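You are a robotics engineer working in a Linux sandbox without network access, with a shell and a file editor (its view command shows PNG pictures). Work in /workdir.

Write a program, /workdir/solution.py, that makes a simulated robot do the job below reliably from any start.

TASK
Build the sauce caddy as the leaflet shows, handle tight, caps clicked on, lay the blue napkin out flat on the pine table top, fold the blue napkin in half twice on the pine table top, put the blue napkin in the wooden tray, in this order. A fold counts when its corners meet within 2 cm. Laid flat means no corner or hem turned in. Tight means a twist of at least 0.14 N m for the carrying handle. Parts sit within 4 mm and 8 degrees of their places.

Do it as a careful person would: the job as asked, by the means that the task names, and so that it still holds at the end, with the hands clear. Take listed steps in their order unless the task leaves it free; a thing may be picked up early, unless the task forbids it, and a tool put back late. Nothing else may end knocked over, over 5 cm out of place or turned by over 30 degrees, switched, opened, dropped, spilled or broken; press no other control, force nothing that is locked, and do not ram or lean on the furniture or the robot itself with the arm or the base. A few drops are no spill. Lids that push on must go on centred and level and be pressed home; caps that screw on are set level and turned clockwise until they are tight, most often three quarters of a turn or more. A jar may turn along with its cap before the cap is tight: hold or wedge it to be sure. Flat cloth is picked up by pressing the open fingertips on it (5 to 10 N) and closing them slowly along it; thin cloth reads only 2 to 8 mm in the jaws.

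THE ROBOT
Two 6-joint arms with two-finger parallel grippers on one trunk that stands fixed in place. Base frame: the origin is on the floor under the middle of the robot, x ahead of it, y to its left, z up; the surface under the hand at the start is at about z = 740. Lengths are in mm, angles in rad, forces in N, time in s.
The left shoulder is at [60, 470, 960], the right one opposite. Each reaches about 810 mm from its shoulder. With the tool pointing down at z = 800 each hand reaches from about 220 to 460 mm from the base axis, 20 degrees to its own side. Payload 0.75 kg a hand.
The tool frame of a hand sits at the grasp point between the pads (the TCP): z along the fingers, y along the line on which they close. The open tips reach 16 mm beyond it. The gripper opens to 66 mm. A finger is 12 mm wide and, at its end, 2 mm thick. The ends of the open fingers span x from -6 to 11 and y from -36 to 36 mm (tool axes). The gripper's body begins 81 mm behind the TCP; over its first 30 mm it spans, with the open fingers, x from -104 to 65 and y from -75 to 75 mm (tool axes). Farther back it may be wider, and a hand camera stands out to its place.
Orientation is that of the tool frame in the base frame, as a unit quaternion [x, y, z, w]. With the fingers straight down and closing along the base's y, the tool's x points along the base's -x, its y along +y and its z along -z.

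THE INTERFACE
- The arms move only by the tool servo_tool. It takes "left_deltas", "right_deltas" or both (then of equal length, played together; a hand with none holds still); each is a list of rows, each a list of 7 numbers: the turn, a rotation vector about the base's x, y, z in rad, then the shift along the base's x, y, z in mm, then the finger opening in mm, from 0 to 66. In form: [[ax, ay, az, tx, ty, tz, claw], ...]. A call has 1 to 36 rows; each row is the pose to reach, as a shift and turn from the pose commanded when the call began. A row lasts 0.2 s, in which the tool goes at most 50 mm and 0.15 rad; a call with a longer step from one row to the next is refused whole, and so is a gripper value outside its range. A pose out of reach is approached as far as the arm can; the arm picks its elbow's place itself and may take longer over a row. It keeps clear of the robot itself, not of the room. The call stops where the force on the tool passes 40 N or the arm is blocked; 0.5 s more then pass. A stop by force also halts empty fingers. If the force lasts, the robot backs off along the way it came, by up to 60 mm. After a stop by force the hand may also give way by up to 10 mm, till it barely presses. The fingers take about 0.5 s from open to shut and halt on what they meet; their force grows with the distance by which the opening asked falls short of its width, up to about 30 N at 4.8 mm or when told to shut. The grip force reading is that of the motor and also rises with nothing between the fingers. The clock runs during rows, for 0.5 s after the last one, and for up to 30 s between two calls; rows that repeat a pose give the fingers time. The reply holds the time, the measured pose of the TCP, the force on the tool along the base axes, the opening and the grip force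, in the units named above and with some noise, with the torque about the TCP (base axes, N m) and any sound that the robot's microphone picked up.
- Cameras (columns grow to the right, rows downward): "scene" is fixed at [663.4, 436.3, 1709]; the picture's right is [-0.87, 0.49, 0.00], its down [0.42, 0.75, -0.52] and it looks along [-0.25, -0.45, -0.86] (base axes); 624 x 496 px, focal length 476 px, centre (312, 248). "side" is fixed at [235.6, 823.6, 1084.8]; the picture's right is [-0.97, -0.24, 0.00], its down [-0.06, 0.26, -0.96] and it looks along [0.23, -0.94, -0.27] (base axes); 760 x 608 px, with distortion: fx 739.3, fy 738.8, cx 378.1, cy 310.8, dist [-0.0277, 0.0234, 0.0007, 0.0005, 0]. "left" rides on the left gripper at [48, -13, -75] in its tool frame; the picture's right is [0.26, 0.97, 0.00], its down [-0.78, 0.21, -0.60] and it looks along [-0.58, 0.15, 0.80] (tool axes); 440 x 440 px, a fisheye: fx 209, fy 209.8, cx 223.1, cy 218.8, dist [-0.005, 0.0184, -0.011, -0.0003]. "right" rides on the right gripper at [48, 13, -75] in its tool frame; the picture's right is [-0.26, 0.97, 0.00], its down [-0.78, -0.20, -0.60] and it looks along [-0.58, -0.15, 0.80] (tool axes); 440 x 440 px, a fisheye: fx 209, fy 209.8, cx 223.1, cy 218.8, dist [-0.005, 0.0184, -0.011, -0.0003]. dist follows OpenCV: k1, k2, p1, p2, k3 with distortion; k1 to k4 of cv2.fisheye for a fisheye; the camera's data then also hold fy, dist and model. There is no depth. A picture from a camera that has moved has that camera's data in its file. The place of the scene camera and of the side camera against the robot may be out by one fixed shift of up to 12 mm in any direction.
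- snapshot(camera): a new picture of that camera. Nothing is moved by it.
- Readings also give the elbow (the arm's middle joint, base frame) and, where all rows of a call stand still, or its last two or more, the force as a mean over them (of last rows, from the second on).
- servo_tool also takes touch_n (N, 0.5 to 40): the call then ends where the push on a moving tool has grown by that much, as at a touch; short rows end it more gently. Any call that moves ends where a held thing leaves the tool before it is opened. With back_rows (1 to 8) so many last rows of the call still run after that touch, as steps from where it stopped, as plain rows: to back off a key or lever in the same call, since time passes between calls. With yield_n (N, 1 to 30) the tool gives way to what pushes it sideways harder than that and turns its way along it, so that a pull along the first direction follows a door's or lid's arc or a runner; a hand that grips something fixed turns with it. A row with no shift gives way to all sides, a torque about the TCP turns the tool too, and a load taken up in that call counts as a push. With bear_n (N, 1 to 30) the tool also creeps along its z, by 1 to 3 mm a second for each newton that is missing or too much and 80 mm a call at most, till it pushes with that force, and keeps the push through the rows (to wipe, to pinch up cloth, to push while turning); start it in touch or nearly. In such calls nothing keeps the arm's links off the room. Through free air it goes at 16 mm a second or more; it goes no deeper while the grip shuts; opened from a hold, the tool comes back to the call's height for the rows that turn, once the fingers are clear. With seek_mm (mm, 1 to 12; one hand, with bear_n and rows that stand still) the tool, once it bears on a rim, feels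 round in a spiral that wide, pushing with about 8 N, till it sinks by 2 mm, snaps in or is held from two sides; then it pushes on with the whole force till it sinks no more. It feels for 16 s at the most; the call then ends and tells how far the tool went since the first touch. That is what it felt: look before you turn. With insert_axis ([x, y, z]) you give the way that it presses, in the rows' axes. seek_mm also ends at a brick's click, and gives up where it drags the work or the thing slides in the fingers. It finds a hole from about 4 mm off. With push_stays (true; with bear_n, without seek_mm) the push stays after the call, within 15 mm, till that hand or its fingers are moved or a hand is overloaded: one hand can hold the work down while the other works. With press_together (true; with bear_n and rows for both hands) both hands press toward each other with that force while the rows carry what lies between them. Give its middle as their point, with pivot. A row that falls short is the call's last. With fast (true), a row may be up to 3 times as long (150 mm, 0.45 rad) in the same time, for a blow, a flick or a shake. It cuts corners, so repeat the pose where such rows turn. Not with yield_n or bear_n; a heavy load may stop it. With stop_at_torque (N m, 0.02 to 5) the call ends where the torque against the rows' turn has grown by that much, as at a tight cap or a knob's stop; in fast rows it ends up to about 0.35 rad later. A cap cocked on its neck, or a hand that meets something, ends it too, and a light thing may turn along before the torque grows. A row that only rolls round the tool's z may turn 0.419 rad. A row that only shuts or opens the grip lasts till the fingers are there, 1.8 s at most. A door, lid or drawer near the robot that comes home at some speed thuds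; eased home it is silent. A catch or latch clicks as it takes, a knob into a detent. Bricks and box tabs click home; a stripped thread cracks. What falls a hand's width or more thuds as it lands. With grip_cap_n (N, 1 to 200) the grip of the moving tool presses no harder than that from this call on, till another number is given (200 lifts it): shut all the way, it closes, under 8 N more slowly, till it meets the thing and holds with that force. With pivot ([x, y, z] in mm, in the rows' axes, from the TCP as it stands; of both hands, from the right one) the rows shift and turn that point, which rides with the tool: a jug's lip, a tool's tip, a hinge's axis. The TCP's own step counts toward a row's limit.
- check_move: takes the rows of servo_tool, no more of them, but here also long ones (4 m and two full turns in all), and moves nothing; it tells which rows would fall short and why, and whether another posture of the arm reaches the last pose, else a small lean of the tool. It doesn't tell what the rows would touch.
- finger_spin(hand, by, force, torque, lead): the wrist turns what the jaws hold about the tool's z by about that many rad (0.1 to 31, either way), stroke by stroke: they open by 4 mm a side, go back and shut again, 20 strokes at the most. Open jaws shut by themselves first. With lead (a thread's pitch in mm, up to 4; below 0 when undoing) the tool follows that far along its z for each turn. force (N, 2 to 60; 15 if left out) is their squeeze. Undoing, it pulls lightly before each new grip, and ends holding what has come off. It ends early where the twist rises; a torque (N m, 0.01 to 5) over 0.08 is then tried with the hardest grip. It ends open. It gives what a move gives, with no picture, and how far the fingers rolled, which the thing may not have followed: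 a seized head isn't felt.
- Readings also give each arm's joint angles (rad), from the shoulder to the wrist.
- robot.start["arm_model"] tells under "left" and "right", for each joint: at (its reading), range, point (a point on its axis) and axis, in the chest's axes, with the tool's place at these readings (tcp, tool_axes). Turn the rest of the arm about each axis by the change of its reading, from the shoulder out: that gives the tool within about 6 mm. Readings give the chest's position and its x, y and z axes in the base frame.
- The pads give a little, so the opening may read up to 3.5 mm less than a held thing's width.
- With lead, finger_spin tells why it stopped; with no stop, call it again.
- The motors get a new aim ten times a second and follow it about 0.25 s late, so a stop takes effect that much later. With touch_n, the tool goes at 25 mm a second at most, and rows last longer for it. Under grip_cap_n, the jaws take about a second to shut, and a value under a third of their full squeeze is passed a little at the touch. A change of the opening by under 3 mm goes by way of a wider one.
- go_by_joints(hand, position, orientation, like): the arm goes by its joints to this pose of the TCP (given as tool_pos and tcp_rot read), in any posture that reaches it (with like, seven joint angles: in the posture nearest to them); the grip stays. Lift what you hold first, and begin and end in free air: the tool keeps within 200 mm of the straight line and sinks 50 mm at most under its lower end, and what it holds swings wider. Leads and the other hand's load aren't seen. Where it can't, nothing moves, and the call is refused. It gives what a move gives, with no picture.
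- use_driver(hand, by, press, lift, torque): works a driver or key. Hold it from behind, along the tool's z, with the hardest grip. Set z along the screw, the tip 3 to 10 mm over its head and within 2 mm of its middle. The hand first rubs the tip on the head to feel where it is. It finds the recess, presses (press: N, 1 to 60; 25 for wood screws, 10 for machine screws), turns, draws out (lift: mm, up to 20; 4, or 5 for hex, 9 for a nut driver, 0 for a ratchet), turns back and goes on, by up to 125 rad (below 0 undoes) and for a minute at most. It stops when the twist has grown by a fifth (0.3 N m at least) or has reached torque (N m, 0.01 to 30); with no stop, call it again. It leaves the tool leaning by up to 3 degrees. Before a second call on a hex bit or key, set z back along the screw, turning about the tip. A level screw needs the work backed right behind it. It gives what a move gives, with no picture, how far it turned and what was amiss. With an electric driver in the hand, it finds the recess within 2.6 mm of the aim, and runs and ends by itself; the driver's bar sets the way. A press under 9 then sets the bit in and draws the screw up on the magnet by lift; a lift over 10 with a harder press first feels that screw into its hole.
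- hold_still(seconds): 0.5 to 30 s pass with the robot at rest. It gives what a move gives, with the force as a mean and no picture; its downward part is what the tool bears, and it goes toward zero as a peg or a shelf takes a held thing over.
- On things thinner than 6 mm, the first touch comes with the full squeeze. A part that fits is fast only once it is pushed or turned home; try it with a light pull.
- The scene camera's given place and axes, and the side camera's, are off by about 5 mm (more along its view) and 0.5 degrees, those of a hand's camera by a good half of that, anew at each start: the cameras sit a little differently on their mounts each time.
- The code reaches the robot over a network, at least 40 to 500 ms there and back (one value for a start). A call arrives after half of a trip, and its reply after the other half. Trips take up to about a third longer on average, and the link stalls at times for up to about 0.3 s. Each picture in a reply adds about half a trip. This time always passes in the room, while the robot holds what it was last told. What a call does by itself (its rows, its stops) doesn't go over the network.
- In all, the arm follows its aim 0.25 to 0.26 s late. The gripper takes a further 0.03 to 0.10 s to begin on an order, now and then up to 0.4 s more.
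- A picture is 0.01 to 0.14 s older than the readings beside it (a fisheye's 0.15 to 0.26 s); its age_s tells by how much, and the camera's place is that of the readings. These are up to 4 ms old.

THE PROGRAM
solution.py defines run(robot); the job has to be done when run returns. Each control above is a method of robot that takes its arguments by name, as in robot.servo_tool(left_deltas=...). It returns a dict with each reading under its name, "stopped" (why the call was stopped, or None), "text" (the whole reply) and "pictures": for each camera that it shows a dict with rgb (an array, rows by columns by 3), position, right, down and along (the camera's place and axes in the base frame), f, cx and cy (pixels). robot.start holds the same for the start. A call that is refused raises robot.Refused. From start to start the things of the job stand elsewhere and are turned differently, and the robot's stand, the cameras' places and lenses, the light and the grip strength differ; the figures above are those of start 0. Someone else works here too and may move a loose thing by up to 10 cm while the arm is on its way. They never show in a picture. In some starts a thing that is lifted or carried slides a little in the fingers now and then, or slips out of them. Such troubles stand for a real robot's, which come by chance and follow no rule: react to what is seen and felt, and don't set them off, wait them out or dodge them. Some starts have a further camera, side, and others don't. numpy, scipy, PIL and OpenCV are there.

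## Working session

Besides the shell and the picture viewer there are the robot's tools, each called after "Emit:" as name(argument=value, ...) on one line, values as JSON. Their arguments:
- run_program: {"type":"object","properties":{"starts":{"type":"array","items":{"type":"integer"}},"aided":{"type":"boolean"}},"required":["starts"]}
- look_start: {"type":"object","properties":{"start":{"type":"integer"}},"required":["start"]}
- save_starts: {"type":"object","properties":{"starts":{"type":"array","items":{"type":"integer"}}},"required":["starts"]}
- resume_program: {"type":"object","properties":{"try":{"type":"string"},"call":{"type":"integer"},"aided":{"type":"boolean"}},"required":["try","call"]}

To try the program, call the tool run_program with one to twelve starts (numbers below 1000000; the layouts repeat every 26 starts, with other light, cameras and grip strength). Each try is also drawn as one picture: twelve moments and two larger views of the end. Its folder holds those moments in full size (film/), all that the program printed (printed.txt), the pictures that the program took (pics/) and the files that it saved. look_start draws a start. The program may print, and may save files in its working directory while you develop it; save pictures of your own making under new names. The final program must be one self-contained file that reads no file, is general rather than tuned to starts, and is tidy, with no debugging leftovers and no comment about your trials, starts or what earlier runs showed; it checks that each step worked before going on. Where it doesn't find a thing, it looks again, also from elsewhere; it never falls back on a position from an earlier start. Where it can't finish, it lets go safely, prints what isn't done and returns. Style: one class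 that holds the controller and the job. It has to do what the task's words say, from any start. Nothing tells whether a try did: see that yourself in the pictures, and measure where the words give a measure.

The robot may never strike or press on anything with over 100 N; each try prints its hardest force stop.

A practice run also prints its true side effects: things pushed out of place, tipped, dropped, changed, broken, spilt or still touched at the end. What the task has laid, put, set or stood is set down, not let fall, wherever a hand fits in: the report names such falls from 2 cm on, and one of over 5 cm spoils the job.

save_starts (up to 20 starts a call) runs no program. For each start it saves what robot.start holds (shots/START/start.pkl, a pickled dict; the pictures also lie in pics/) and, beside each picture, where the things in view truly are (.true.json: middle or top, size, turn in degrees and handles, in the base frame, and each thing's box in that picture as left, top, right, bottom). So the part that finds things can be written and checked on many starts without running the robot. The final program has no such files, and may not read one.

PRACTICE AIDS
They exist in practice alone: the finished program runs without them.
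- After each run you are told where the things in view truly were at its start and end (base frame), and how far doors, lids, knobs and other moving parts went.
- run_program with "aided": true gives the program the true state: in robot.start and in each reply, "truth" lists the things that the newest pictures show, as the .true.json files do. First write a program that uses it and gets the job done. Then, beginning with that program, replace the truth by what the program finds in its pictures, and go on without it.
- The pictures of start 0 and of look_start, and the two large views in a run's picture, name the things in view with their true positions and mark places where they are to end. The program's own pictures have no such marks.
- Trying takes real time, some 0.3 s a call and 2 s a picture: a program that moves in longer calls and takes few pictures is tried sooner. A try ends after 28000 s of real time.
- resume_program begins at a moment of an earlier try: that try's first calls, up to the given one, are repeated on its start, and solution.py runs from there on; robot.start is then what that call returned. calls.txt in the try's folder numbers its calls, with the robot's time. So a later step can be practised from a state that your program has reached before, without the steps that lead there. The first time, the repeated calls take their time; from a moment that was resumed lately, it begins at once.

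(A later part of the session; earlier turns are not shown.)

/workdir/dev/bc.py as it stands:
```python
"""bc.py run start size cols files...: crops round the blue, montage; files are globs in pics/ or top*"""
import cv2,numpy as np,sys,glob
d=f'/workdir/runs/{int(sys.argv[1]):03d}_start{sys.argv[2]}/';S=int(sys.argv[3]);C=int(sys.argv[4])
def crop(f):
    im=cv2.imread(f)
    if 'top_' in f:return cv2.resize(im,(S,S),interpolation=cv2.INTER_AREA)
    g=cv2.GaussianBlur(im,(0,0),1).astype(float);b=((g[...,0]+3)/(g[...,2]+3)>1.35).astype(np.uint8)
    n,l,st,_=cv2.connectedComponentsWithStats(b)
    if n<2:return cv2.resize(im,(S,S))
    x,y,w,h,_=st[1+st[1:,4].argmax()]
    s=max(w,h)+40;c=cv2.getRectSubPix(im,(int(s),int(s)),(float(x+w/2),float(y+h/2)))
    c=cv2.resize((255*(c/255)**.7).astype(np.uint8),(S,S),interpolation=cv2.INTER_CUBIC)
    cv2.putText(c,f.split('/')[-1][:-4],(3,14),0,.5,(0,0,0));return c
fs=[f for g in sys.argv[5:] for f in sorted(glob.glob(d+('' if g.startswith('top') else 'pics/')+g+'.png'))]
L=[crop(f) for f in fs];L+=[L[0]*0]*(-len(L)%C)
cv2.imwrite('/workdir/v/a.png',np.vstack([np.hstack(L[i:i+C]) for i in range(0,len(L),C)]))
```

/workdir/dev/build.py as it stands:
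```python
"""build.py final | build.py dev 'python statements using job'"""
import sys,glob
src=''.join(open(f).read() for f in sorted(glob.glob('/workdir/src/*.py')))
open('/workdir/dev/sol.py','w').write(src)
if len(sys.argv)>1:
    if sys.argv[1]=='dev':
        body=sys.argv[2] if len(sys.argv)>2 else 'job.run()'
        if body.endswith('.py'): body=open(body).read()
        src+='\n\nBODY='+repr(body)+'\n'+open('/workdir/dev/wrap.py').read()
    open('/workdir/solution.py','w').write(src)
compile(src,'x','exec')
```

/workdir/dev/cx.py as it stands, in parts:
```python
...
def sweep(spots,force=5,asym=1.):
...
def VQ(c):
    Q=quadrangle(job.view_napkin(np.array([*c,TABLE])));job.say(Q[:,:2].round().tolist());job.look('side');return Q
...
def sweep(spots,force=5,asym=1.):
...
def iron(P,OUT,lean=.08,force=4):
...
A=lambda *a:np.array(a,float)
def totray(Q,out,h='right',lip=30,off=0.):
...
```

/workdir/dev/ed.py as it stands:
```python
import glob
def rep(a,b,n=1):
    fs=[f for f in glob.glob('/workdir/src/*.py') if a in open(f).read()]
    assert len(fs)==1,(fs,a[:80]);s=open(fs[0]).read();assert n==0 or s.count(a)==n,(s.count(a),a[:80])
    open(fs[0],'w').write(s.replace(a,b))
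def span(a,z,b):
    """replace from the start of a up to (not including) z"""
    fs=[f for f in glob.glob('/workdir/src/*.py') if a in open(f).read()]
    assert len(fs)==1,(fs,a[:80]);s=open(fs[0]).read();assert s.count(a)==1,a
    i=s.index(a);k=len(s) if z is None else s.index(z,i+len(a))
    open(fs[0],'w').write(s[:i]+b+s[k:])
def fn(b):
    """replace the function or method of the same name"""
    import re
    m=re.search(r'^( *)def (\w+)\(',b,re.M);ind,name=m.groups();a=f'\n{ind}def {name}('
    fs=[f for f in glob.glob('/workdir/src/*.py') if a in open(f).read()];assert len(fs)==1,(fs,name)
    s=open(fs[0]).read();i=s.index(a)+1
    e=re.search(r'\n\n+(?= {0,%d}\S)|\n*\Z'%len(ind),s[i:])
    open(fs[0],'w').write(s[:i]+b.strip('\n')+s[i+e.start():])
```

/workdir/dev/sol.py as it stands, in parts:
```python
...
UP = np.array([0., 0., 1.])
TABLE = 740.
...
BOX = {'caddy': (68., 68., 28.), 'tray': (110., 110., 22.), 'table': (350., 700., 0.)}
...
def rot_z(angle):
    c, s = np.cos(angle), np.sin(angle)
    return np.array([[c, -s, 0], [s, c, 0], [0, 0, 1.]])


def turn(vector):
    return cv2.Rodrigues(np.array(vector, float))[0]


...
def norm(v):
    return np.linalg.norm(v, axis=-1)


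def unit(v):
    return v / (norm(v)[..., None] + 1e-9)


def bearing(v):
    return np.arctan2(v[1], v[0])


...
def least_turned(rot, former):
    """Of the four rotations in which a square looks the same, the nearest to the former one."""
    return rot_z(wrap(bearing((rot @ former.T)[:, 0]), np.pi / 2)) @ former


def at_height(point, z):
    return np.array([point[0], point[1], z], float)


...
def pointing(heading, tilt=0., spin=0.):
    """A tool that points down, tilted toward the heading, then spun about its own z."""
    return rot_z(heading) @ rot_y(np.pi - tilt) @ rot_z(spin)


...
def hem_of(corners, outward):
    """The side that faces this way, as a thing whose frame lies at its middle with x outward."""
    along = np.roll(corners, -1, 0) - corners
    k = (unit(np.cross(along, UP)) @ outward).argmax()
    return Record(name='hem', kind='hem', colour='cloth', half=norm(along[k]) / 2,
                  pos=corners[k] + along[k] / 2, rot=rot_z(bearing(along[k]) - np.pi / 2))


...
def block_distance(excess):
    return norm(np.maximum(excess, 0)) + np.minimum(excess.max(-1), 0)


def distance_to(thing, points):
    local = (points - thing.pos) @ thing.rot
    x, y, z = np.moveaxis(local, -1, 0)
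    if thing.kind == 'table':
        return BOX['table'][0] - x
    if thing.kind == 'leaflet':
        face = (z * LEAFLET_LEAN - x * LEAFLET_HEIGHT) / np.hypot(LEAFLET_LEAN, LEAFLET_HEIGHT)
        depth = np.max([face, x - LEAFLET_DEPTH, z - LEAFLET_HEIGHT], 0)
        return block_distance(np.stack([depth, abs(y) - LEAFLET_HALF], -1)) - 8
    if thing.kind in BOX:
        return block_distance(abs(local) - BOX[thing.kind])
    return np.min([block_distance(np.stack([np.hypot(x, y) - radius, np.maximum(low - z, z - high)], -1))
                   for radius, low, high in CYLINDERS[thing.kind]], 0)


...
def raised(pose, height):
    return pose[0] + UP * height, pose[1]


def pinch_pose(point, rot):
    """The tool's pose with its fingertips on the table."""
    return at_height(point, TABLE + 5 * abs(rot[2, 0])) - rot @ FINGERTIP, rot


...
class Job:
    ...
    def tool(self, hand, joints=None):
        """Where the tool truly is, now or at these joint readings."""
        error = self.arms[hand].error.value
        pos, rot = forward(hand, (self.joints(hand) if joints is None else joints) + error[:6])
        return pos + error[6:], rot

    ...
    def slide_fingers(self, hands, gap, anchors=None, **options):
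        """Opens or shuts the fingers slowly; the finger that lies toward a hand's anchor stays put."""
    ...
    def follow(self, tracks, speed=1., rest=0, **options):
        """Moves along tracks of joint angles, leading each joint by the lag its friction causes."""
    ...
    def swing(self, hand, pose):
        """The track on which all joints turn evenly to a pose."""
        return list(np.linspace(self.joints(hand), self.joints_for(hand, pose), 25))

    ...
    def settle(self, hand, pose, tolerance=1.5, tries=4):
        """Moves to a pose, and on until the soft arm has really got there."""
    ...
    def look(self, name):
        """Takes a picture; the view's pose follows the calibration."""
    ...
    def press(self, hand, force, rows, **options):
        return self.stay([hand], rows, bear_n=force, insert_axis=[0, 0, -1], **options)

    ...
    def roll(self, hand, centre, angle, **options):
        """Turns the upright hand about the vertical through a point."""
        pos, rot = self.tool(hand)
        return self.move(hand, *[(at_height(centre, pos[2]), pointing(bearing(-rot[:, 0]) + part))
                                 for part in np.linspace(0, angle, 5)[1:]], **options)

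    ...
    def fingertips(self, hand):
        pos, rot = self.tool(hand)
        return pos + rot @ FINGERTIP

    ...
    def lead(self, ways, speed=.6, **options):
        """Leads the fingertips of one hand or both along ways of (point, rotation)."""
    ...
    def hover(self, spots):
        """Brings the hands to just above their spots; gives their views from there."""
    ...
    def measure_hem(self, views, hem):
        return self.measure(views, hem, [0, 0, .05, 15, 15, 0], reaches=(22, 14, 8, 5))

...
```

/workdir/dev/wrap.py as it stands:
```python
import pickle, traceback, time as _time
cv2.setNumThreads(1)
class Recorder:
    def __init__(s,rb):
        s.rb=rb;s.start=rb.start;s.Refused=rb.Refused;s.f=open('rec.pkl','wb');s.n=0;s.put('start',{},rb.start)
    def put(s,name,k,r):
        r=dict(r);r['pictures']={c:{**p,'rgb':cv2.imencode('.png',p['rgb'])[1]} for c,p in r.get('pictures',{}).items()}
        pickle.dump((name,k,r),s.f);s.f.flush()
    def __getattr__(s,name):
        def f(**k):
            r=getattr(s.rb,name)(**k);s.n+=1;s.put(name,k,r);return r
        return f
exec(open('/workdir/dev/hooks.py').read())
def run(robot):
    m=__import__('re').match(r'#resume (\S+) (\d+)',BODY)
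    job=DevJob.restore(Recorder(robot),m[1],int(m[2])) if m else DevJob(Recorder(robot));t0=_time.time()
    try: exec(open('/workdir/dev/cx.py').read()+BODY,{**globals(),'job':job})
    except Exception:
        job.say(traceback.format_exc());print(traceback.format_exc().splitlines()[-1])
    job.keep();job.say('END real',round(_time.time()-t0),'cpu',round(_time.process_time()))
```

```bash
cd /workdir; ls runs | tail -1; W=260 dev/cl 43 23; python3 dev/bc.py 43 23 300 5 '*side' $(ls runs/043_start23/pics | grep right | tail -1 | sed s/.png//) 
```

```text
043_start23
643 t1326 measure hem [348.7 -132.6 742] d [-2.3 -2.1 0] share 0.48 
645 t1330 p ('r','roll 2.99','M 0.38','F',[-1.9,-3.2,13.1],[326,-118.6,742.3])
646 t1331 l ('r','roll 2.99','M 0.08','F',[0.5,1.2,4.9],[325.9,-118.8,742.3])
647 t1333 l ('r','roll 2.99','M 0.29','F',[-0.1,0.2,7.8],[325.9,-118.8,742.4])
648 t1333 HANG pressed [[302,-137,741],[277,-127,748],[271,-128,755],[291,-119,750]] tips [346 170 983] [326 -119 742] span 376.3 g 66.1 59.6
649 t1337 s ('r','roll 3.12','M -0.13','F',[-1.9,-4.1,7.2],[327.5,-92.5,742.6])
650 t1337 HANG shut [[305,-97,742],[295,-117,756],[287,-119,769],[308,-88,776]] tips [346 170 983] [327 -92 743] span 356.4 g 66.1 4.2
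652 t1339 [-0.12 -0.99 0] [451.17 -476.07 740]
654 t1344 HANG up [[306,-89,916],[295,-108,935],[281,-94,954],[308,-81,950]] tips [346 170 983] [328 -85 917] span 264.7 g 66.1 4.1
656 t1349 HANG over [[415,-366,912],[402,-383,930],[391,-368,950],[419,-360,946]] tips [346 171 983] [438 -366 914] span 548.5 g 66.1 4.1
658 t1352 HANG touch [[414,-418,839],[400,-435,858],[388,-423,874],[418,-411,873]] tips [346 171 984] [437 -418 841] span 612.6 g 66.1 4.1
660 t1356 HANG down [[402,-505,753],[390,-524,769],[378,-514,788],[406,-496,788]] tips [346 171 984] [426 -504 756] span 716.9 g 66.1 4.1
662 t1360 HANG open [[401,-510,746],[384,-536,751],[374,-534,764],[399,-527,767]] tips [346 171 984] [423 -518 754] span 729.6 g 66.1 30.1
664 t1362 HANG end [[401,-510,745],[384,-536,751],[374,-534,764],[399,-527,767]] tips [346 171 984] [422 -519 855] span 705.6 g 66.1 30.1
665 t1362 END real 124 cpu 1
```

View /workdir/v/a.png

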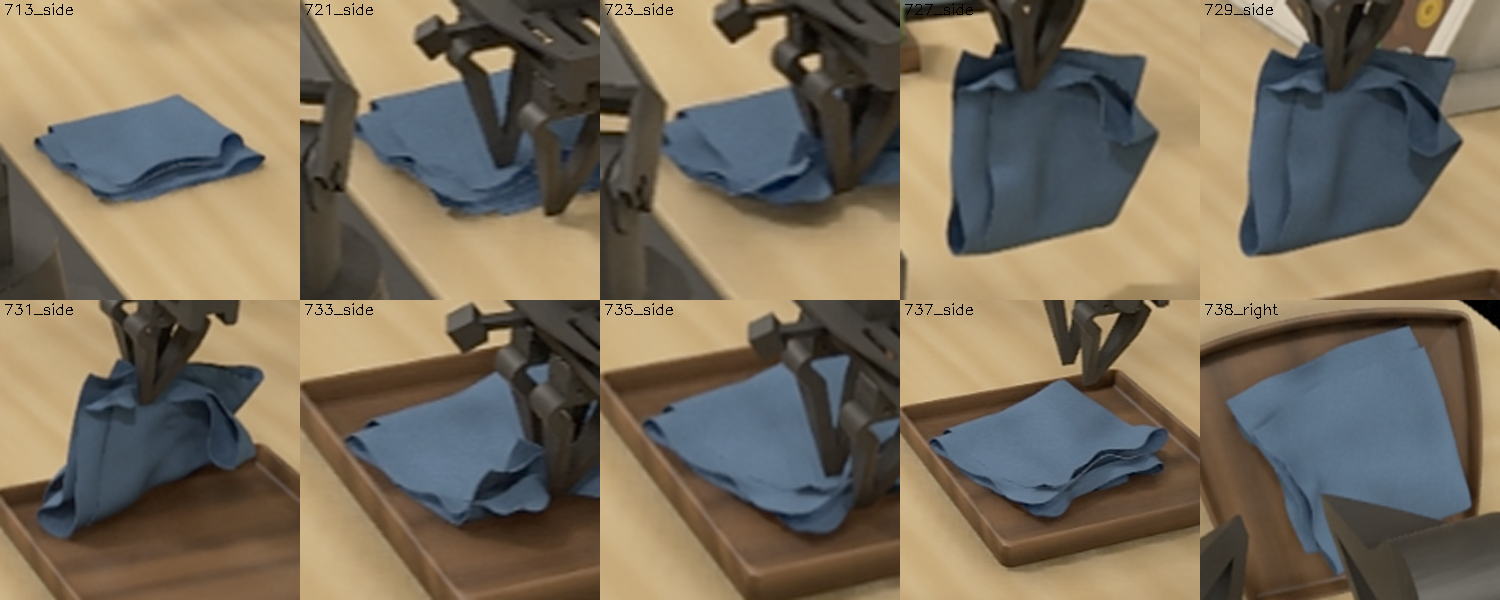

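```bash
cd /workdir/dev; cat > t.py <<'E'
#resume 043_start23 665
u=unit(A(-.12,-.99,0))
iron(dict(right=A(412,-470,740)),dict(right=u))
iron(dict(right=A(408,-495,740)),dict(right=u))
E
python3 build.py dev t.py
```

```text
(no output)
```

Emit:
resume_program(try="043_start23", call=665, aided=true)

```text
start 23: the program ran to its end; ended at 1363 s after 0 calls; force stops 0; side effects: none; picture: runs/044_start23/film.png
truly, at the start (base frame, mm): sauce caddy middle [380.0, 206.0, 760.0], turned 80.0 degrees; red squeeze bottle middle [603.0, 260.0, 787.0], turned 83.0 degrees; yellow squeeze bottle middle [603.0, 471.0, 787.0], turned 20.0 degrees; green squeeze bottle middle [639.0, 47.0, 787.0], turned 168.0 degrees; salt shaker middle [583.0, -181.0, 778.0], turned 166.0 degrees; carrying handle middle [558.0, -63.0, 811.0], turned -144.0 degrees; red nozzle cap middle [514.0, 250.0, 756.0], turned -19.0 degrees; yellow nozzle cap middle [522.0, 185.0, 756.0], turned -25.0 degrees; green nozzle cap middle [573.0, 374.0, 756.0], turned 77.0 degrees; blue napkin middle [449.0, 5.0, 765.0], its own corners [[428.0, 31.0, 743.0], [430.0, -77.0, 743.0], [414.0, -26.0, 785.0], [458.0, 117.0, 741.0]], 20% lying open; pine table top top [590.0, 0.0, 740.0], turned 90.0 degrees; tray top [450.0, -473.0, 745.0], turned 173.0 degrees
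truly, at the end (base frame, mm): sauce caddy middle [398.0, 600.0, 760.0], turned 81.0 degrees; red squeeze bottle middle [357.0, 571.0, 795.0], turned 133.0 degrees; yellow squeeze bottle middle [367.0, 641.0, 795.0], turned -34.0 degrees; green squeeze bottle middle [427.0, 560.0, 795.0], turned -74.0 degrees; salt shaker middle [438.0, 631.0, 786.0], turned 70.0 degrees; carrying handle middle [398.0, 600.0, 839.0], turned -108.0 degrees; red nozzle cap middle [357.0, 571.0, 848.0], turned -24.0 degrees; yellow nozzle cap middle [367.0, 641.0, 848.0], turned -31.0 degrees; green nozzle cap middle [427.0, 560.0, 848.0], turned -148.0 degrees; blue napkin middle [445.0, -459.0, 752.0], its own corners [[401.0, -510.0, 745.0], [384.0, -536.0, 751.0], [374.0, -534.0, 764.0], [399.0, -527.0, 767.0]], 26% lying open; pine table top top [590.0, 0.0, 740.0], turned 90.0 degrees; tray top [450.0, -473.0, 745.0], turned 173.0 degrees; wooden tray middle [450.0, -473.0, 751.0], turned 173.0 degrees
TypeError: 'NoneType' object is not subscriptable
```

```bash
cd /workdir/dev; cat > t.py <<'E'
#resume 041_start23 640
Q=A([427,-125,742],[412,17,742],[266,5,742],[275,-136,742])
totray(Q,A(0,-1,0),lip=42,off=15)
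job.hang('end');job.look('right')
E
python3 build.py dev t.py
```

```text
(no output)
```

Emit:
resume_program(try="041_start23", call=640, aided=true)

```text
start 23: the program ran to its end; ended at 1363 s after 25 calls; force stops 0; side effects: none; picture: runs/045_start23/film.png
truly, at the start (base frame, mm): sauce caddy middle [380.0, 206.0, 760.0], turned 80.0 degrees; red squeeze bottle middle [603.0, 260.0, 787.0], turned 83.0 degrees; yellow squeeze bottle middle [603.0, 471.0, 787.0], turned 20.0 degrees; green squeeze bottle middle [639.0, 47.0, 787.0], turned 168.0 degrees; salt shaker middle [583.0, -181.0, 778.0], turned 166.0 degrees; carrying handle middle [558.0, -63.0, 811.0], turned -144.0 degrees; red nozzle cap middle [514.0, 250.0, 756.0], turned -19.0 degrees; yellow nozzle cap middle [522.0, 185.0, 756.0], turned -25.0 degrees; green nozzle cap middle [573.0, 374.0, 756.0], turned 77.0 degrees; blue napkin middle [449.0, 5.0, 765.0], its own corners [[428.0, 31.0, 743.0], [430.0, -77.0, 743.0], [414.0, -26.0, 785.0], [458.0, 117.0, 741.0]], 20% lying open; pine table top top [590.0, 0.0, 740.0], turned 90.0 degrees; tray top [450.0, -473.0, 745.0], turned 173.0 degrees
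truly, at the end (base frame, mm): sauce caddy middle [398.0, 600.0, 760.0], turned 81.0 degrees; red squeeze bottle middle [357.0, 571.0, 795.0], turned 133.0 degrees; yellow squeeze bottle middle [367.0, 641.0, 795.0], turned -34.0 degrees; green squeeze bottle middle [427.0, 560.0, 795.0], turned -74.0 degrees; salt shaker middle [438.0, 631.0, 786.0], turned 70.0 degrees; carrying handle middle [398.0, 600.0, 839.0], turned -108.0 degrees; red nozzle cap middle [357.0, 571.0, 848.0], turned -24.0 degrees; yellow nozzle cap middle [367.0, 641.0, 848.0], turned -31.0 degrees; green nozzle cap middle [427.0, 560.0, 848.0], turned -148.0 degrees; blue napkin middle [466.0, -466.0, 754.0], its own corners [[422.0, -536.0, 746.0], [390.0, -517.0, 753.0], [369.0, -500.0, 756.0], [391.0, -516.0, 762.0]], 25% lying open; pine table top top [590.0, 0.0, 740.0], turned 90.0 degrees; tray top [450.0, -473.0, 745.0], turned 173.0 degrees; wooden tray middle [450.0, -473.0, 751.0], turned 173.0 degrees
```

```bash
cd /workdir; W=130 dev/cl 44 23 | grep HANG; W=200 dev/cl 45 23 | grep HANG; python3 dev/bc.py 44 23 300 5 '74[3-9]*side' '75*side'; cp v/a.png v/b.png; python3 dev/bc.py 45 23 300 5 '72[2-9]*side' '73[0-9]*side' ; python3 -c "
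import cv2,numpy as np
cv2.imwrite('v/a.png',np.vstack([cv2.imread('v/b.png')[:300],cv2.imread('v/a.png')]))"
```

```text
648 t1333 HANG pressed [[302,-136,741],[277,-127,748],[271,-128,754],[291,-119,750]] tips [346 170 983] [360 -119 742] span 376.4 g 66.1 55.4
650 t1337 HANG shut [[320,-122,755],[296,-122,752],[284,-122,764],[300,-109,765]] tips [346 170 983] [362 -96 743] span 358.7 g 66.1 3.7
654 t1344 HANG up [[310,-92,920],[283,-81,904],[285,-59,908],[326,-50,918]] tips [346 170 983] [363 -88 918] span 267.5 g 66.1 3.1
656 t1349 HANG over [[422,-367,914],[396,-353,899],[402,-331,902],[444,-329,912]] tips [346 171 983] [475 -372 913] span 561.8 g 66.1 3.1
658 t1352 HANG touch [[421,-423,838],[398,-413,818],[396,-392,824],[442,-378,841]] tips [346 171 983] [474 -422 842] span 622.3 g 66.1 3.1
660 t1356 HANG down [[426,-535,750],[397,-519,752],[370,-502,766],[402,-496,792]] tips [346 171 984] [463 -509 756] span 726.0 g 66.1 3.2
662 t1360 HANG open [[422,-536,746],[391,-517,753],[369,-500,756],[391,-517,764]] tips [346 171 984] [460 -522 754] span 738.2 g 66.1 30.2
664 t1362 HANG end [[422,-536,746],[390,-517,753],[369,-500,756],[391,-516,762]] tips [346 170 984] [460 -524 856] span 715.4 g 66.1 30.2Traceback (most recent call last):
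  File "/workdir/dev/bc.py", line 15, in <module>
    L=[crop(f) for f in fs];L+=[L[0]*0]*(-len(L)%C)
                                ~^^^
IndexError: list index out of range
```

View /workdir/v/a.png

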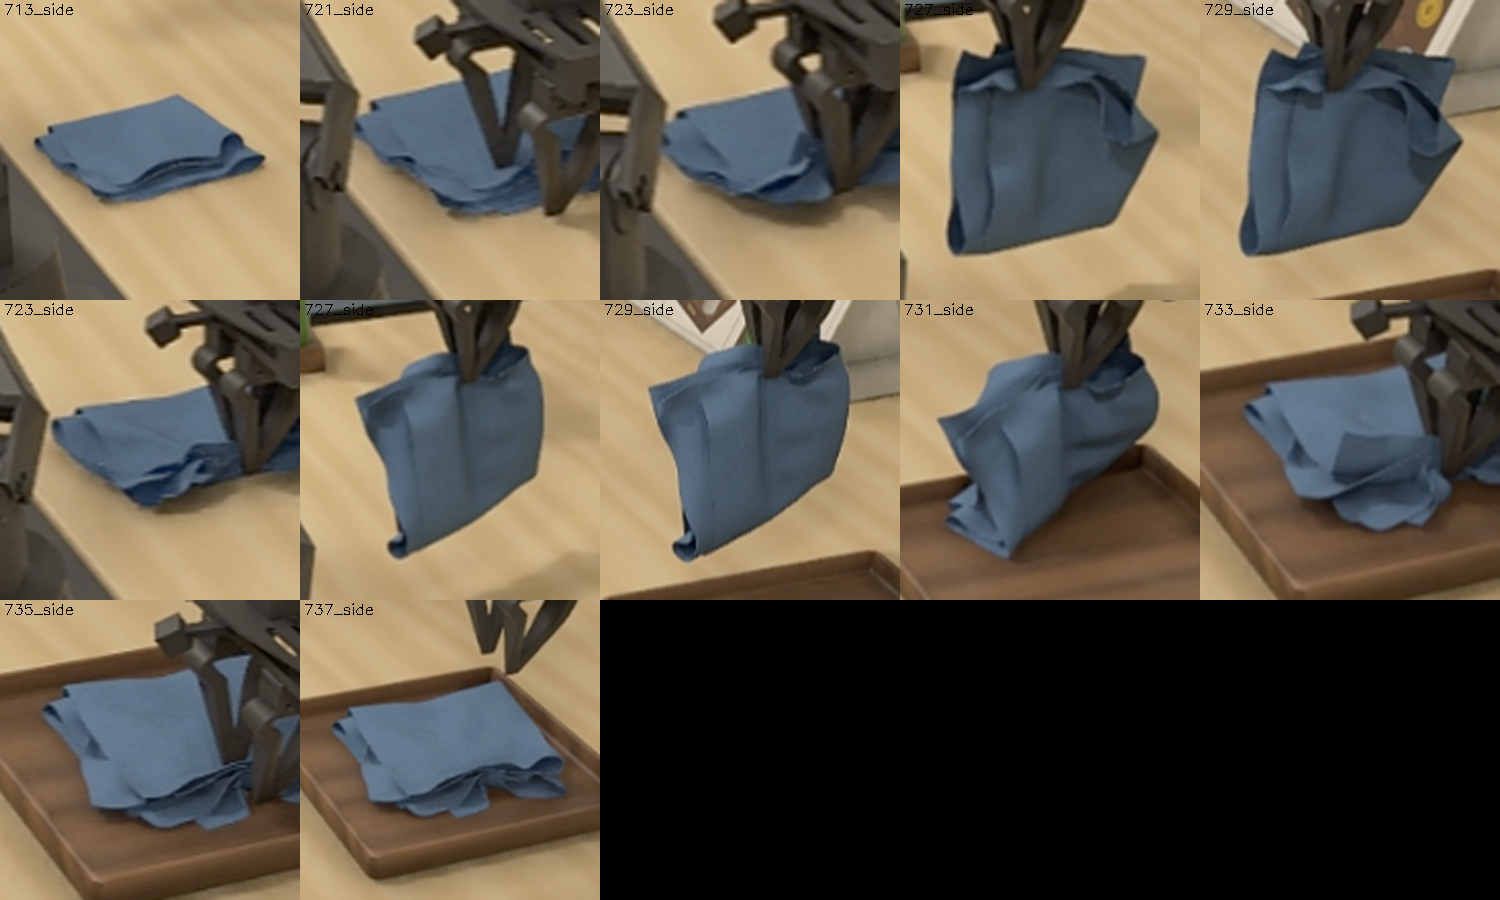

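```bash
cd /workdir/dev; python3 - <<'E'
from ed import *
rep('''    if thing.kind in BOX:
        return block_distance(abs(local) - BOX[thing.kind])
''','''    if thing.kind == 'tray':
        half, _, top = BOX['tray']
        return block_distance(np.stack([abs(np.maximum(abs(x), abs(y)) - half + 3) - 3, z - top], -1))
    if thing.kind == 'caddy':
        return block_distance(abs(local) - BOX['caddy'])
''')
E
cat >> cx.py <<'E'
def dragtray(Q,out,h='right',lip=40,z=45):
    sp=hem_of(Q,out);w=lip+14.
    def S():return Record(pos=sp.pos+sp.rot@(w/2-lip,0,0),along=sp.rot[:,1],inward=-sp.rot[:,0],width=w,strict=9)
    spots={h:S()};job.measure_hem(job.hover(spots),sp);spots[h].pos=S().pos;spots[h].rot=turn(sp.rot[:,1]*.05)@spots[h].rot
    assert sweep(spots,5)
    T=job.things['tray'];R0=job.tool(h)[1];p0=at_height(job.fingertips(h),TABLE);d0=sp.rot[:,0]
    u=least_turned(T.rot,rot_z(bearing(T.pos-p0)))[:,0];p1=T.pos-u*70;L=norm(p1-p0)/3
    C=np.array([p0,p0+d0*L,p1-u*L,p1]);t=np.linspace(0,1,9)[1:,None]
    P=np.hstack([(1-t)**3,3*t*(1-t)**2,3*t*t*(1-t),t**3])@C;D=np.hstack([(1-t)**2,2*t*(1-t),t*t])@np.diff(C,axis=0)
    R=lambda d:rot_z(bearing(d)-bearing(d0))@R0
    job.lead({h:[(p+UP*z,R(d)) for p,d in zip(P,D)]},.4,rest=1);job.hang('rim')
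    job.lead({h:[(T.pos+UP*z,R(u))]},.3,rest=1);job.hang('mid')
    job.lead({h:[(T.pos+u*30+UP*(z-15),R(u)),(T.pos+u*38+UP*14,R(u))]},.3,rest=1);job.hang('down')
    job.slide_fingers([h],30.,{h:-u});job.hang('open')
    job.lead({h:[(job.fingertips(h)+UP*100,R(u))]},.4)
E
cat > t.py <<'E'
#resume 041_start23 640
h='right';c=A(345,-58,740)
job.arms[h].gap=66.
job.follow({h:job.swing(h,raised(pinch_pose(c,pointing(2.5)),50))},rest=1)
job.settle(h,raised(pinch_pose(c,pointing(2.5)),12),2.5)
job.press(h,4,6);job.hang('pin')
job.roll(h,job.tool(h)[0],-np.pi,bear_n=4,speed=.6);job.hang('turned')
job.lead({h:[(job.fingertips(h)+UP*100,job.tool(h)[1])]},.4)
Q=VQ((345.,-60))
dragtray(Q,A(0,-1,0))
job.hang('end');job.look('right')
E
python3 build.py dev t.py
```

```text
(no output)
```

Emit:
resume_program(try="041_start23", call=640, aided=true)

```text
start 23: the program ran to its end; ended at 1388 s after 36 calls; force stops 0; side effects: none; picture: runs/046_start23/film.png
truly, at the start (base frame, mm): sauce caddy middle [380.0, 206.0, 760.0], turned 80.0 degrees; red squeeze bottle middle [603.0, 260.0, 787.0], turned 83.0 degrees; yellow squeeze bottle middle [603.0, 471.0, 787.0], turned 20.0 degrees; green squeeze bottle middle [639.0, 47.0, 787.0], turned 168.0 degrees; salt shaker middle [583.0, -181.0, 778.0], turned 166.0 degrees; carrying handle middle [558.0, -63.0, 811.0], turned -144.0 degrees; red nozzle cap middle [514.0, 250.0, 756.0], turned -19.0 degrees; yellow nozzle cap middle [522.0, 185.0, 756.0], turned -25.0 degrees; green nozzle cap middle [573.0, 374.0, 756.0], turned 77.0 degrees; blue napkin middle [449.0, 5.0, 765.0], its own corners [[428.0, 31.0, 743.0], [430.0, -77.0, 743.0], [414.0, -26.0, 785.0], [458.0, 117.0, 741.0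]], 20% lying open; pine table top top [590.0, 0.0, 740.0], turned 90.0 degrees; tray top [450.0, -473.0, 745.0], turned 173.0 degrees
truly, at the end (base frame, mm): sauce caddy middle [398.0, 600.0, 760.0], turned 81.0 degrees; red squeeze bottle middle [357.0, 571.0, 795.0], turned 133.0 degrees; yellow squeeze bottle middle [367.0, 641.0, 795.0], turned -34.0 degrees; green squeeze bottle middle [427.0, 560.0, 795.0], turned -74.0 degrees; salt shaker middle [438.0, 631.0, 786.0], turned 70.0 degrees; carrying handle middle [398.0, 600.0, 839.0], turned -108.0 degrees; red nozzle cap middle [357.0, 571.0, 848.0], turned -24.0 degrees; yellow nozzle cap middle [367.0, 641.0, 848.0], turned -31.0 degrees; green nozzle cap middle [427.0, 560.0, 848.0], turned -148.0 degrees; blue napkin middle [454.0, -471.0, 751.0], its own corners [[514.0, -395.0, 746.0], [534.0, -409.0, 753.0], [543.0, -420.0, 759.0], [522.0, -431.0, 755.0]], 27% lying open; pine table top top [590.0, 0.0, 740.0], turned 90.0 degrees; tray top [450.0, -473.0, 745.0], turned 173.0 degrees; wooden tray middle [450.0, -473.0, 751.0], turned 173.0 degrees
```

```bash
cd /workdir; W=200 dev/cl 46 23 ; python3 dev/bc.py 46 23 300 5 '*side'
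```

```text
644 t1327 HANG pin [[303,-135,741],[278,-126,748],[273,-127,756],[292,-117,750]] tips [347 170 983] [347 -55 743] span 328.9 g 66.1 65.5
647 t1339 HANG turned [[362,39,741],[388,36,748],[392,39,756],[377,24,751]] tips [346 170 983] [336 -47 744] span 323.6 g 66.1 65.6
652 t1348 NAP view [[362,37,741],[388,35,748],[394,38,754],[379,23,750]] 0.27 769.0
652 t1348 area 146 [(302,-143,94,4),(437,-91,93,3),(394,25,102,8),(244,-8,84,6)]
652 t1348 [[303,-145],[439,-92],[389,41],[245,-10]]
656 t1355 measure hem [368.1 -126.7 742] d [-2.5 -8.2 0] share 0.56 
658 t1359 p ('r','roll 2.80','M 0.35','F',[-2.3,-3.4,12.3],[364.5,-115.1,742.1])
659 t1360 l ('r','roll 2.80','M 0.12','F',[-0.7,-0.4,5.6],[364.4,-115.2,742.1])
660 t1362 l ('r','roll 2.81','M 0.19','F',[1.1,1,5.6],[364.3,-115.2,742.1])
661 t1362 HANG pressed [[362,37,741],[388,35,748],[394,38,754],[379,23,750]] tips [345 169 979] [364 -115 742] span 370.9 g 66.1 53.5
662 t1366 s ('r','roll 3.01','M -0.07','F',[-1.5,-3.7,6.2],[359.3,-94.5,742.5])
663 t1366 HANG shut [[369,37,741],[395,34,748],[401,37,753],[387,19,750]] tips [345 169 980] [359 -94 743] span 354.9 g 66.1 7.3
667 t1375 HANG rim [[514,-288,741],[536,-301,748],[545,-309,751],[523,-321,748]] tips [344 169 980] [457 -399 790] span 609.2 g 66.1 2.9
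669 t1379 HANG mid [[514,-373,765],[535,-386,764],[545,-393,762],[523,-402,755]] tips [344 169 980] [452 -475 786] span 682.0 g 66.1 2.9
671 t1381 HANG down [[514,-395,746],[534,-409,753],[543,-422,759],[521,-433,756]] tips [344 169 980] [445 -511 754] span 724.6 g 66.1 2.9
673 t1384 HANG open [[514,-395,746],[534,-409,753],[543,-420,759],[522,-432,755]] tips [344 169 980] [442 -526 752] span 738.1 g 66.1 29.9
675 t1387 HANG end [[514,-395,746],[534,-409,753],[543,-420,759],[522,-431,755]] tips [344 170 980] [442 -526 853] span 713.7 g 66.1 29.9
676 t1387 END real 178 cpu 2
```

View /workdir/v/a.png

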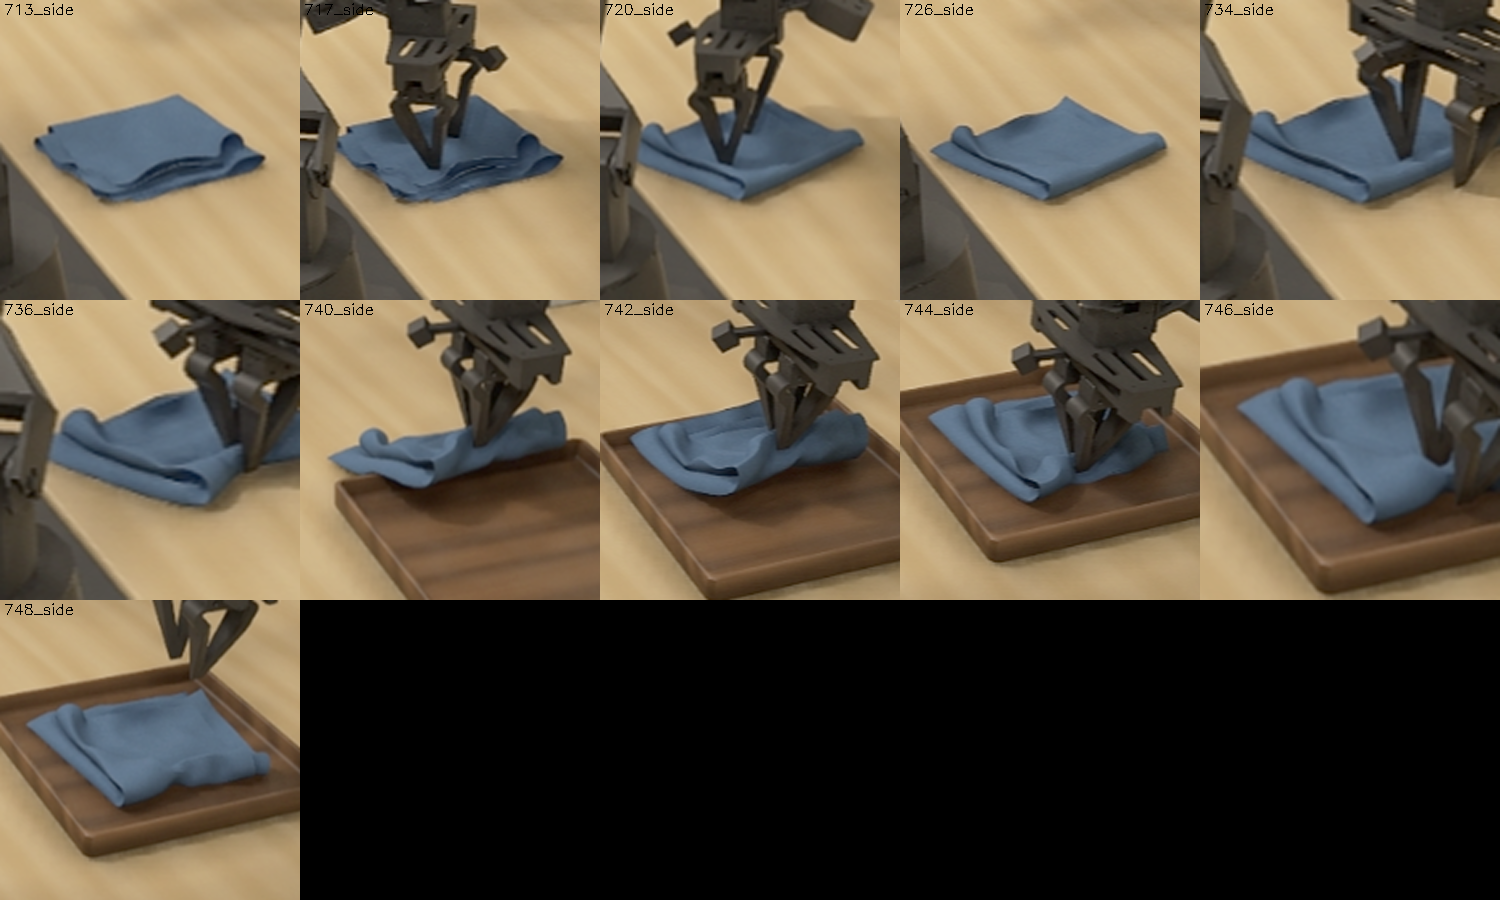

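```bash
cd /workdir; ls; wc -l src/*; ls dev; cat dev/build.py; cat dev/hooks.py
```

```text
dev
pics
runs
shots
solution.py
src
start0
v
  182 src/10_geometry.py
  374 src/20_vision.py
   76 src/25_cloth.py
   66 src/30_room.py
  150 src/50_motion.py
  265 src/60_seeing.py
  132 src/70_planning.py
  293 src/80_caddy.py
  182 src/85_napkin.py
    3 src/99_run.py
 1723 total
__pycache__
base0.py
base1.py
bc.py
build.py
cal1.pkl
cal1.py
cal2.py
cal3.py
cal4.py
cal5.py
cal6.py
cl
cx.py
ed.py
fc.py
fr.py
hooks.py
keep15.pkl
lg
m1.py
m2.py
m3.py
m4.py
mont.py
plan0.py
pm
q.py
replay.py
s1.py
s2.py
sol.py
t.py
tm
tr.py
traced.txt
vis0.py
vis1.py
vis2.py
wrap.py
"""build.py final | build.py dev 'python statements using job'"""
import sys,glob
src=''.join(open(f).read() for f in sorted(glob.glob('/workdir/src/*.py')))
open('/workdir/dev/sol.py','w').write(src)
if len(sys.argv)>1:
    if sys.argv[1]=='dev':
        body=sys.argv[2] if len(sys.argv)>2 else 'job.run()'
        if body.endswith('.py'): body=open(body).read()
        src+='\n\nBODY='+repr(body)+'\n'+open('/workdir/dev/wrap.py').read()
    open('/workdir/solution.py','w').write(src)
compile(src,'x','exec')
np.set_printoptions(precision=2,suppress=True,linewidth=200)
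TNAME={'caddy':'sauce caddy','salt':'salt shaker','handle':'carrying handle','tray':'wooden tray','table':'pine table top','leaflet':'leaflet',**{f'{c} bottle':f'{c} squeeze bottle' for c in SAUCES},**{f'{c} cap':f'{c} nozzle cap' for c in SAUCES}}
class DevJob(Job):
    logfile='log.txt'
    def __init__(s,robot):
        s.T={t['name']:t for t in robot.start.get('truth',[])};s.views=[]
        super().__init__(robot)
    def say(s,*a):
        with open(s.logfile,'a') as f: print('%d t%.0f'%(s.robot.n,s.reading['t']),*a,file=f)
    def dump(s):
        return {k:v for k,v in vars(s).items() if k not in('robot','reading','views','things','arms','logfile')}|dict(
          things={n:{k:(v.name if k=='base' and v else v) for k,v in vars(t).items() if k not in('pose','unknowns')} for n,t in s.things.items()},
          arms={h:{k:(v.name if k=='load' and v else v) for k,v in vars(a).items()} for h,a in s.arms.items()})
    @classmethod
    def restore(c,robot,run,n):
        f=open(f'/workdir/runs/{run}/states.pkl','rb')
        while True:
            m,d=pickle.load(f)
            if m==n:break
        s=c.__new__(c);s.robot=robot;robot.n=n;s.reading=dict(robot.start);vars(s).update(d)
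        s.things={k:Record(**t) for k,t in d['things'].items()};s.arms={h:Record(**a) for h,a in d['arms'].items()}
        for t in s.things.values():t.base=s.things.get(t.base)
        for a in s.arms.values():a.load=s.things.get(a.load)
        return s
    def keep(s):
        if s.logfile=='log.txt':
            with open('states.pkl','ab') as f:pickle.dump((s.robot.n,s.dump()),f)
    def call(s,control,**k):
        s.keep()
        r=super().call(control,**k)
        s.T.update({t['name']:t for t in r.get('truth',[])})
        x=[l.replace('; the commanded pose is now the measured one','')[:150] for l in r['text'].split('\n') if l and not l.startswith(('left_','right_','chest','t:','stops so far','left joints','right joints'))]
        if control!='snapshot' and (x or r['stopped']): s.say('  <',control,{a:b for a,b in k.items() if 'deltas' not in a and a!='insert_axis'},'STOP' if r['stopped'] else '',x)
        return r
    def truth(s,name): return s.T.get(TNAME.get(name,name))
    def tr(s,name):
        t=s.truth(name)
        return t and '[T %s z%s tilt %s yaw %s]'%(t['centre'][:2],t['foot_top_z'],t.get('tilt'),t['yaw'])
    def measure(s,views,thing,*a,**k):
        p=thing.pos;r=super().measure(views,thing,*a,**k)
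        if len(views)<6 and not(len(a)>2 and a[2][0]==5):s.say('  measure',thing.name,thing.pos.round(1),'d',(thing.pos-p).round(1),'axis',np.degrees(thing.rot[:2,2]).round(1),'share %.2f'%r,s.tr(thing.name) or '')
        return r
    def settle(s,hand,pose,*a,**k):
        n=s.robot.n;r=super().settle(hand,pose,*a,**k);p,R=s.tool(hand)
        s.say('  settle',s.robot.n-n,(p-pose[0]).round(1),np.degrees(turn_vector(R@pose[1].T)).round(1));return r
    def press(s,hand,*a,**k):
        p=s.tool(hand)[0];r=super().press(hand,*a,**k);L=s.arms[hand].load
        s.say('  press',a,k,'moved',(s.tool(hand)[0]-p).round(1),'F',s.reading[hand+'_ft_force'],'gap',s.gap(hand),'load-seat',(L.pos-s.seat(L)[0]).round(1) if L is not None and L.base is not None else '');return r
def _short(x):
    if isinstance(x,Record):return getattr(x,'name','rec')
    if isinstance(x,np.ndarray):return str(x.round(1).tolist()) if x.size<13 and x.shape!=(3,3) else 'arr'
    if isinstance(x,(list,tuple)):return '('+','.join(map(_short,x[:6]))+')'
    if isinstance(x,dict):return '{'+','.join(f'{k}:{_short(v)}' for k,v in x.items())+'}'
    if isinstance(x,float):return '%.2f'%x
    return getattr(x,'__name__',str(x))
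def _trace(name):
    def f(s,*a,**k):
        s.say('>',name,_short(a));r=getattr(Job,name)(s,*a,**k)
        if r is not None:s.say('=',name,_short(r),'gaps',s.gap('left'),s.gap('right'))
        return r
    if hasattr(Job,name):setattr(DevJob,name,f)
for _n in open('/workdir/dev/traced.txt').read().split():_trace(_n)
def _draw(s,tag,vs,o,marks=()):
    t=s.truth('blue napkin');c=np.array([420.,0,TABLE+2]) if o is None else (o.min(0)+o.max(0))/2
    s.say('NAP',tag,*([np.array(t['own_corners']).astype(int).tolist(),t.get('lies_open'),t.get('top_z')] if t else []),'gaps',s.gap('left'),s.gap('right'))
    P=grid(c,220,220,1).reshape(441,441,3).transpose(1,0,2)[::-1,::-1]
    acc=0;W=0
    for v in vs:
        px=project(v,P);w=(sample(v.free,px)*(sample(np.maximum(v.maps['cloth'],v.maps['bare']),px)+.01)*v.focal[0]/norm(P-v.pos)*abs(unit(P-v.pos)[...,2]))**8+1e-25
        acc=acc+w[...,None]*sample(v.smooth,px)/s.cameras[v.name].pine*(200,160,105);W=W+w[...,None]
    im=np.ascontiguousarray((255*np.clip(acc/W,0,1)**.8).astype(np.uint8)[...,::-1])
    uv=lambda p:(220-(np.asarray(p,float)-c)[...,1::-1])
    if o is not None:
        dots(im,uv(o[::4]),1,(0,255,255),4)
        K=corners_of(o);s.say('   area %.0f'%area(o)**.5,[(*k.pos[:2].astype(int).tolist(),int(np.degrees(k.angle)),int(k.blunt)) for k in K])
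        for k in K:dots(im,uv(k.pos),1,(0,160,0),20)
    if t:
        for i,p in enumerate(t['own_corners']):dots(im,uv(p),1,(0,0,255),14);cv2.putText(im,str(i),tuple((uv(p)+4).astype(int).tolist()),0,.45,(0,0,255))
    for m in marks:dots(im,uv(m),1,(255,255,255),24)
    cv2.putText(im,f'{s.robot.n} {tag} {c[:2].astype(int)}',(3,14),0,.5,(0,0,0))
    if s.logfile=='log.txt':cv2.imwrite('top_%04d.png'%s.robot.n,im)
    return im
DevJob.draw=_draw
def dots(im,uv,sc,col,r=7):
    for u in np.reshape(uv,(-1,2)):
        if np.abs(u).max()<2000:cv2.circle(im,tuple((((u+.5)*sc-.5)*8).astype(int).tolist()),r,col,-1,cv2.LINE_AA,3)
def _hang(s,tag):
    s.look('side' if 'side' in s.cameras else 'scene');t=s.truth('blue napkin')
    s.say('HANG',tag,*([np.array(t['own_corners']).astype(int).tolist()] if t else []),'tips',s.fingertips('left').round(),s.fingertips('right').round(),'span %.1f'%norm(s.fingertips('left')-s.fingertips('right')),'Fy',s.reading['left_ft_force'][1],s.reading['right_ft_force'][1],'g',s.gap('left'),s.gap('right'))
DevJob.hang=_hang
```

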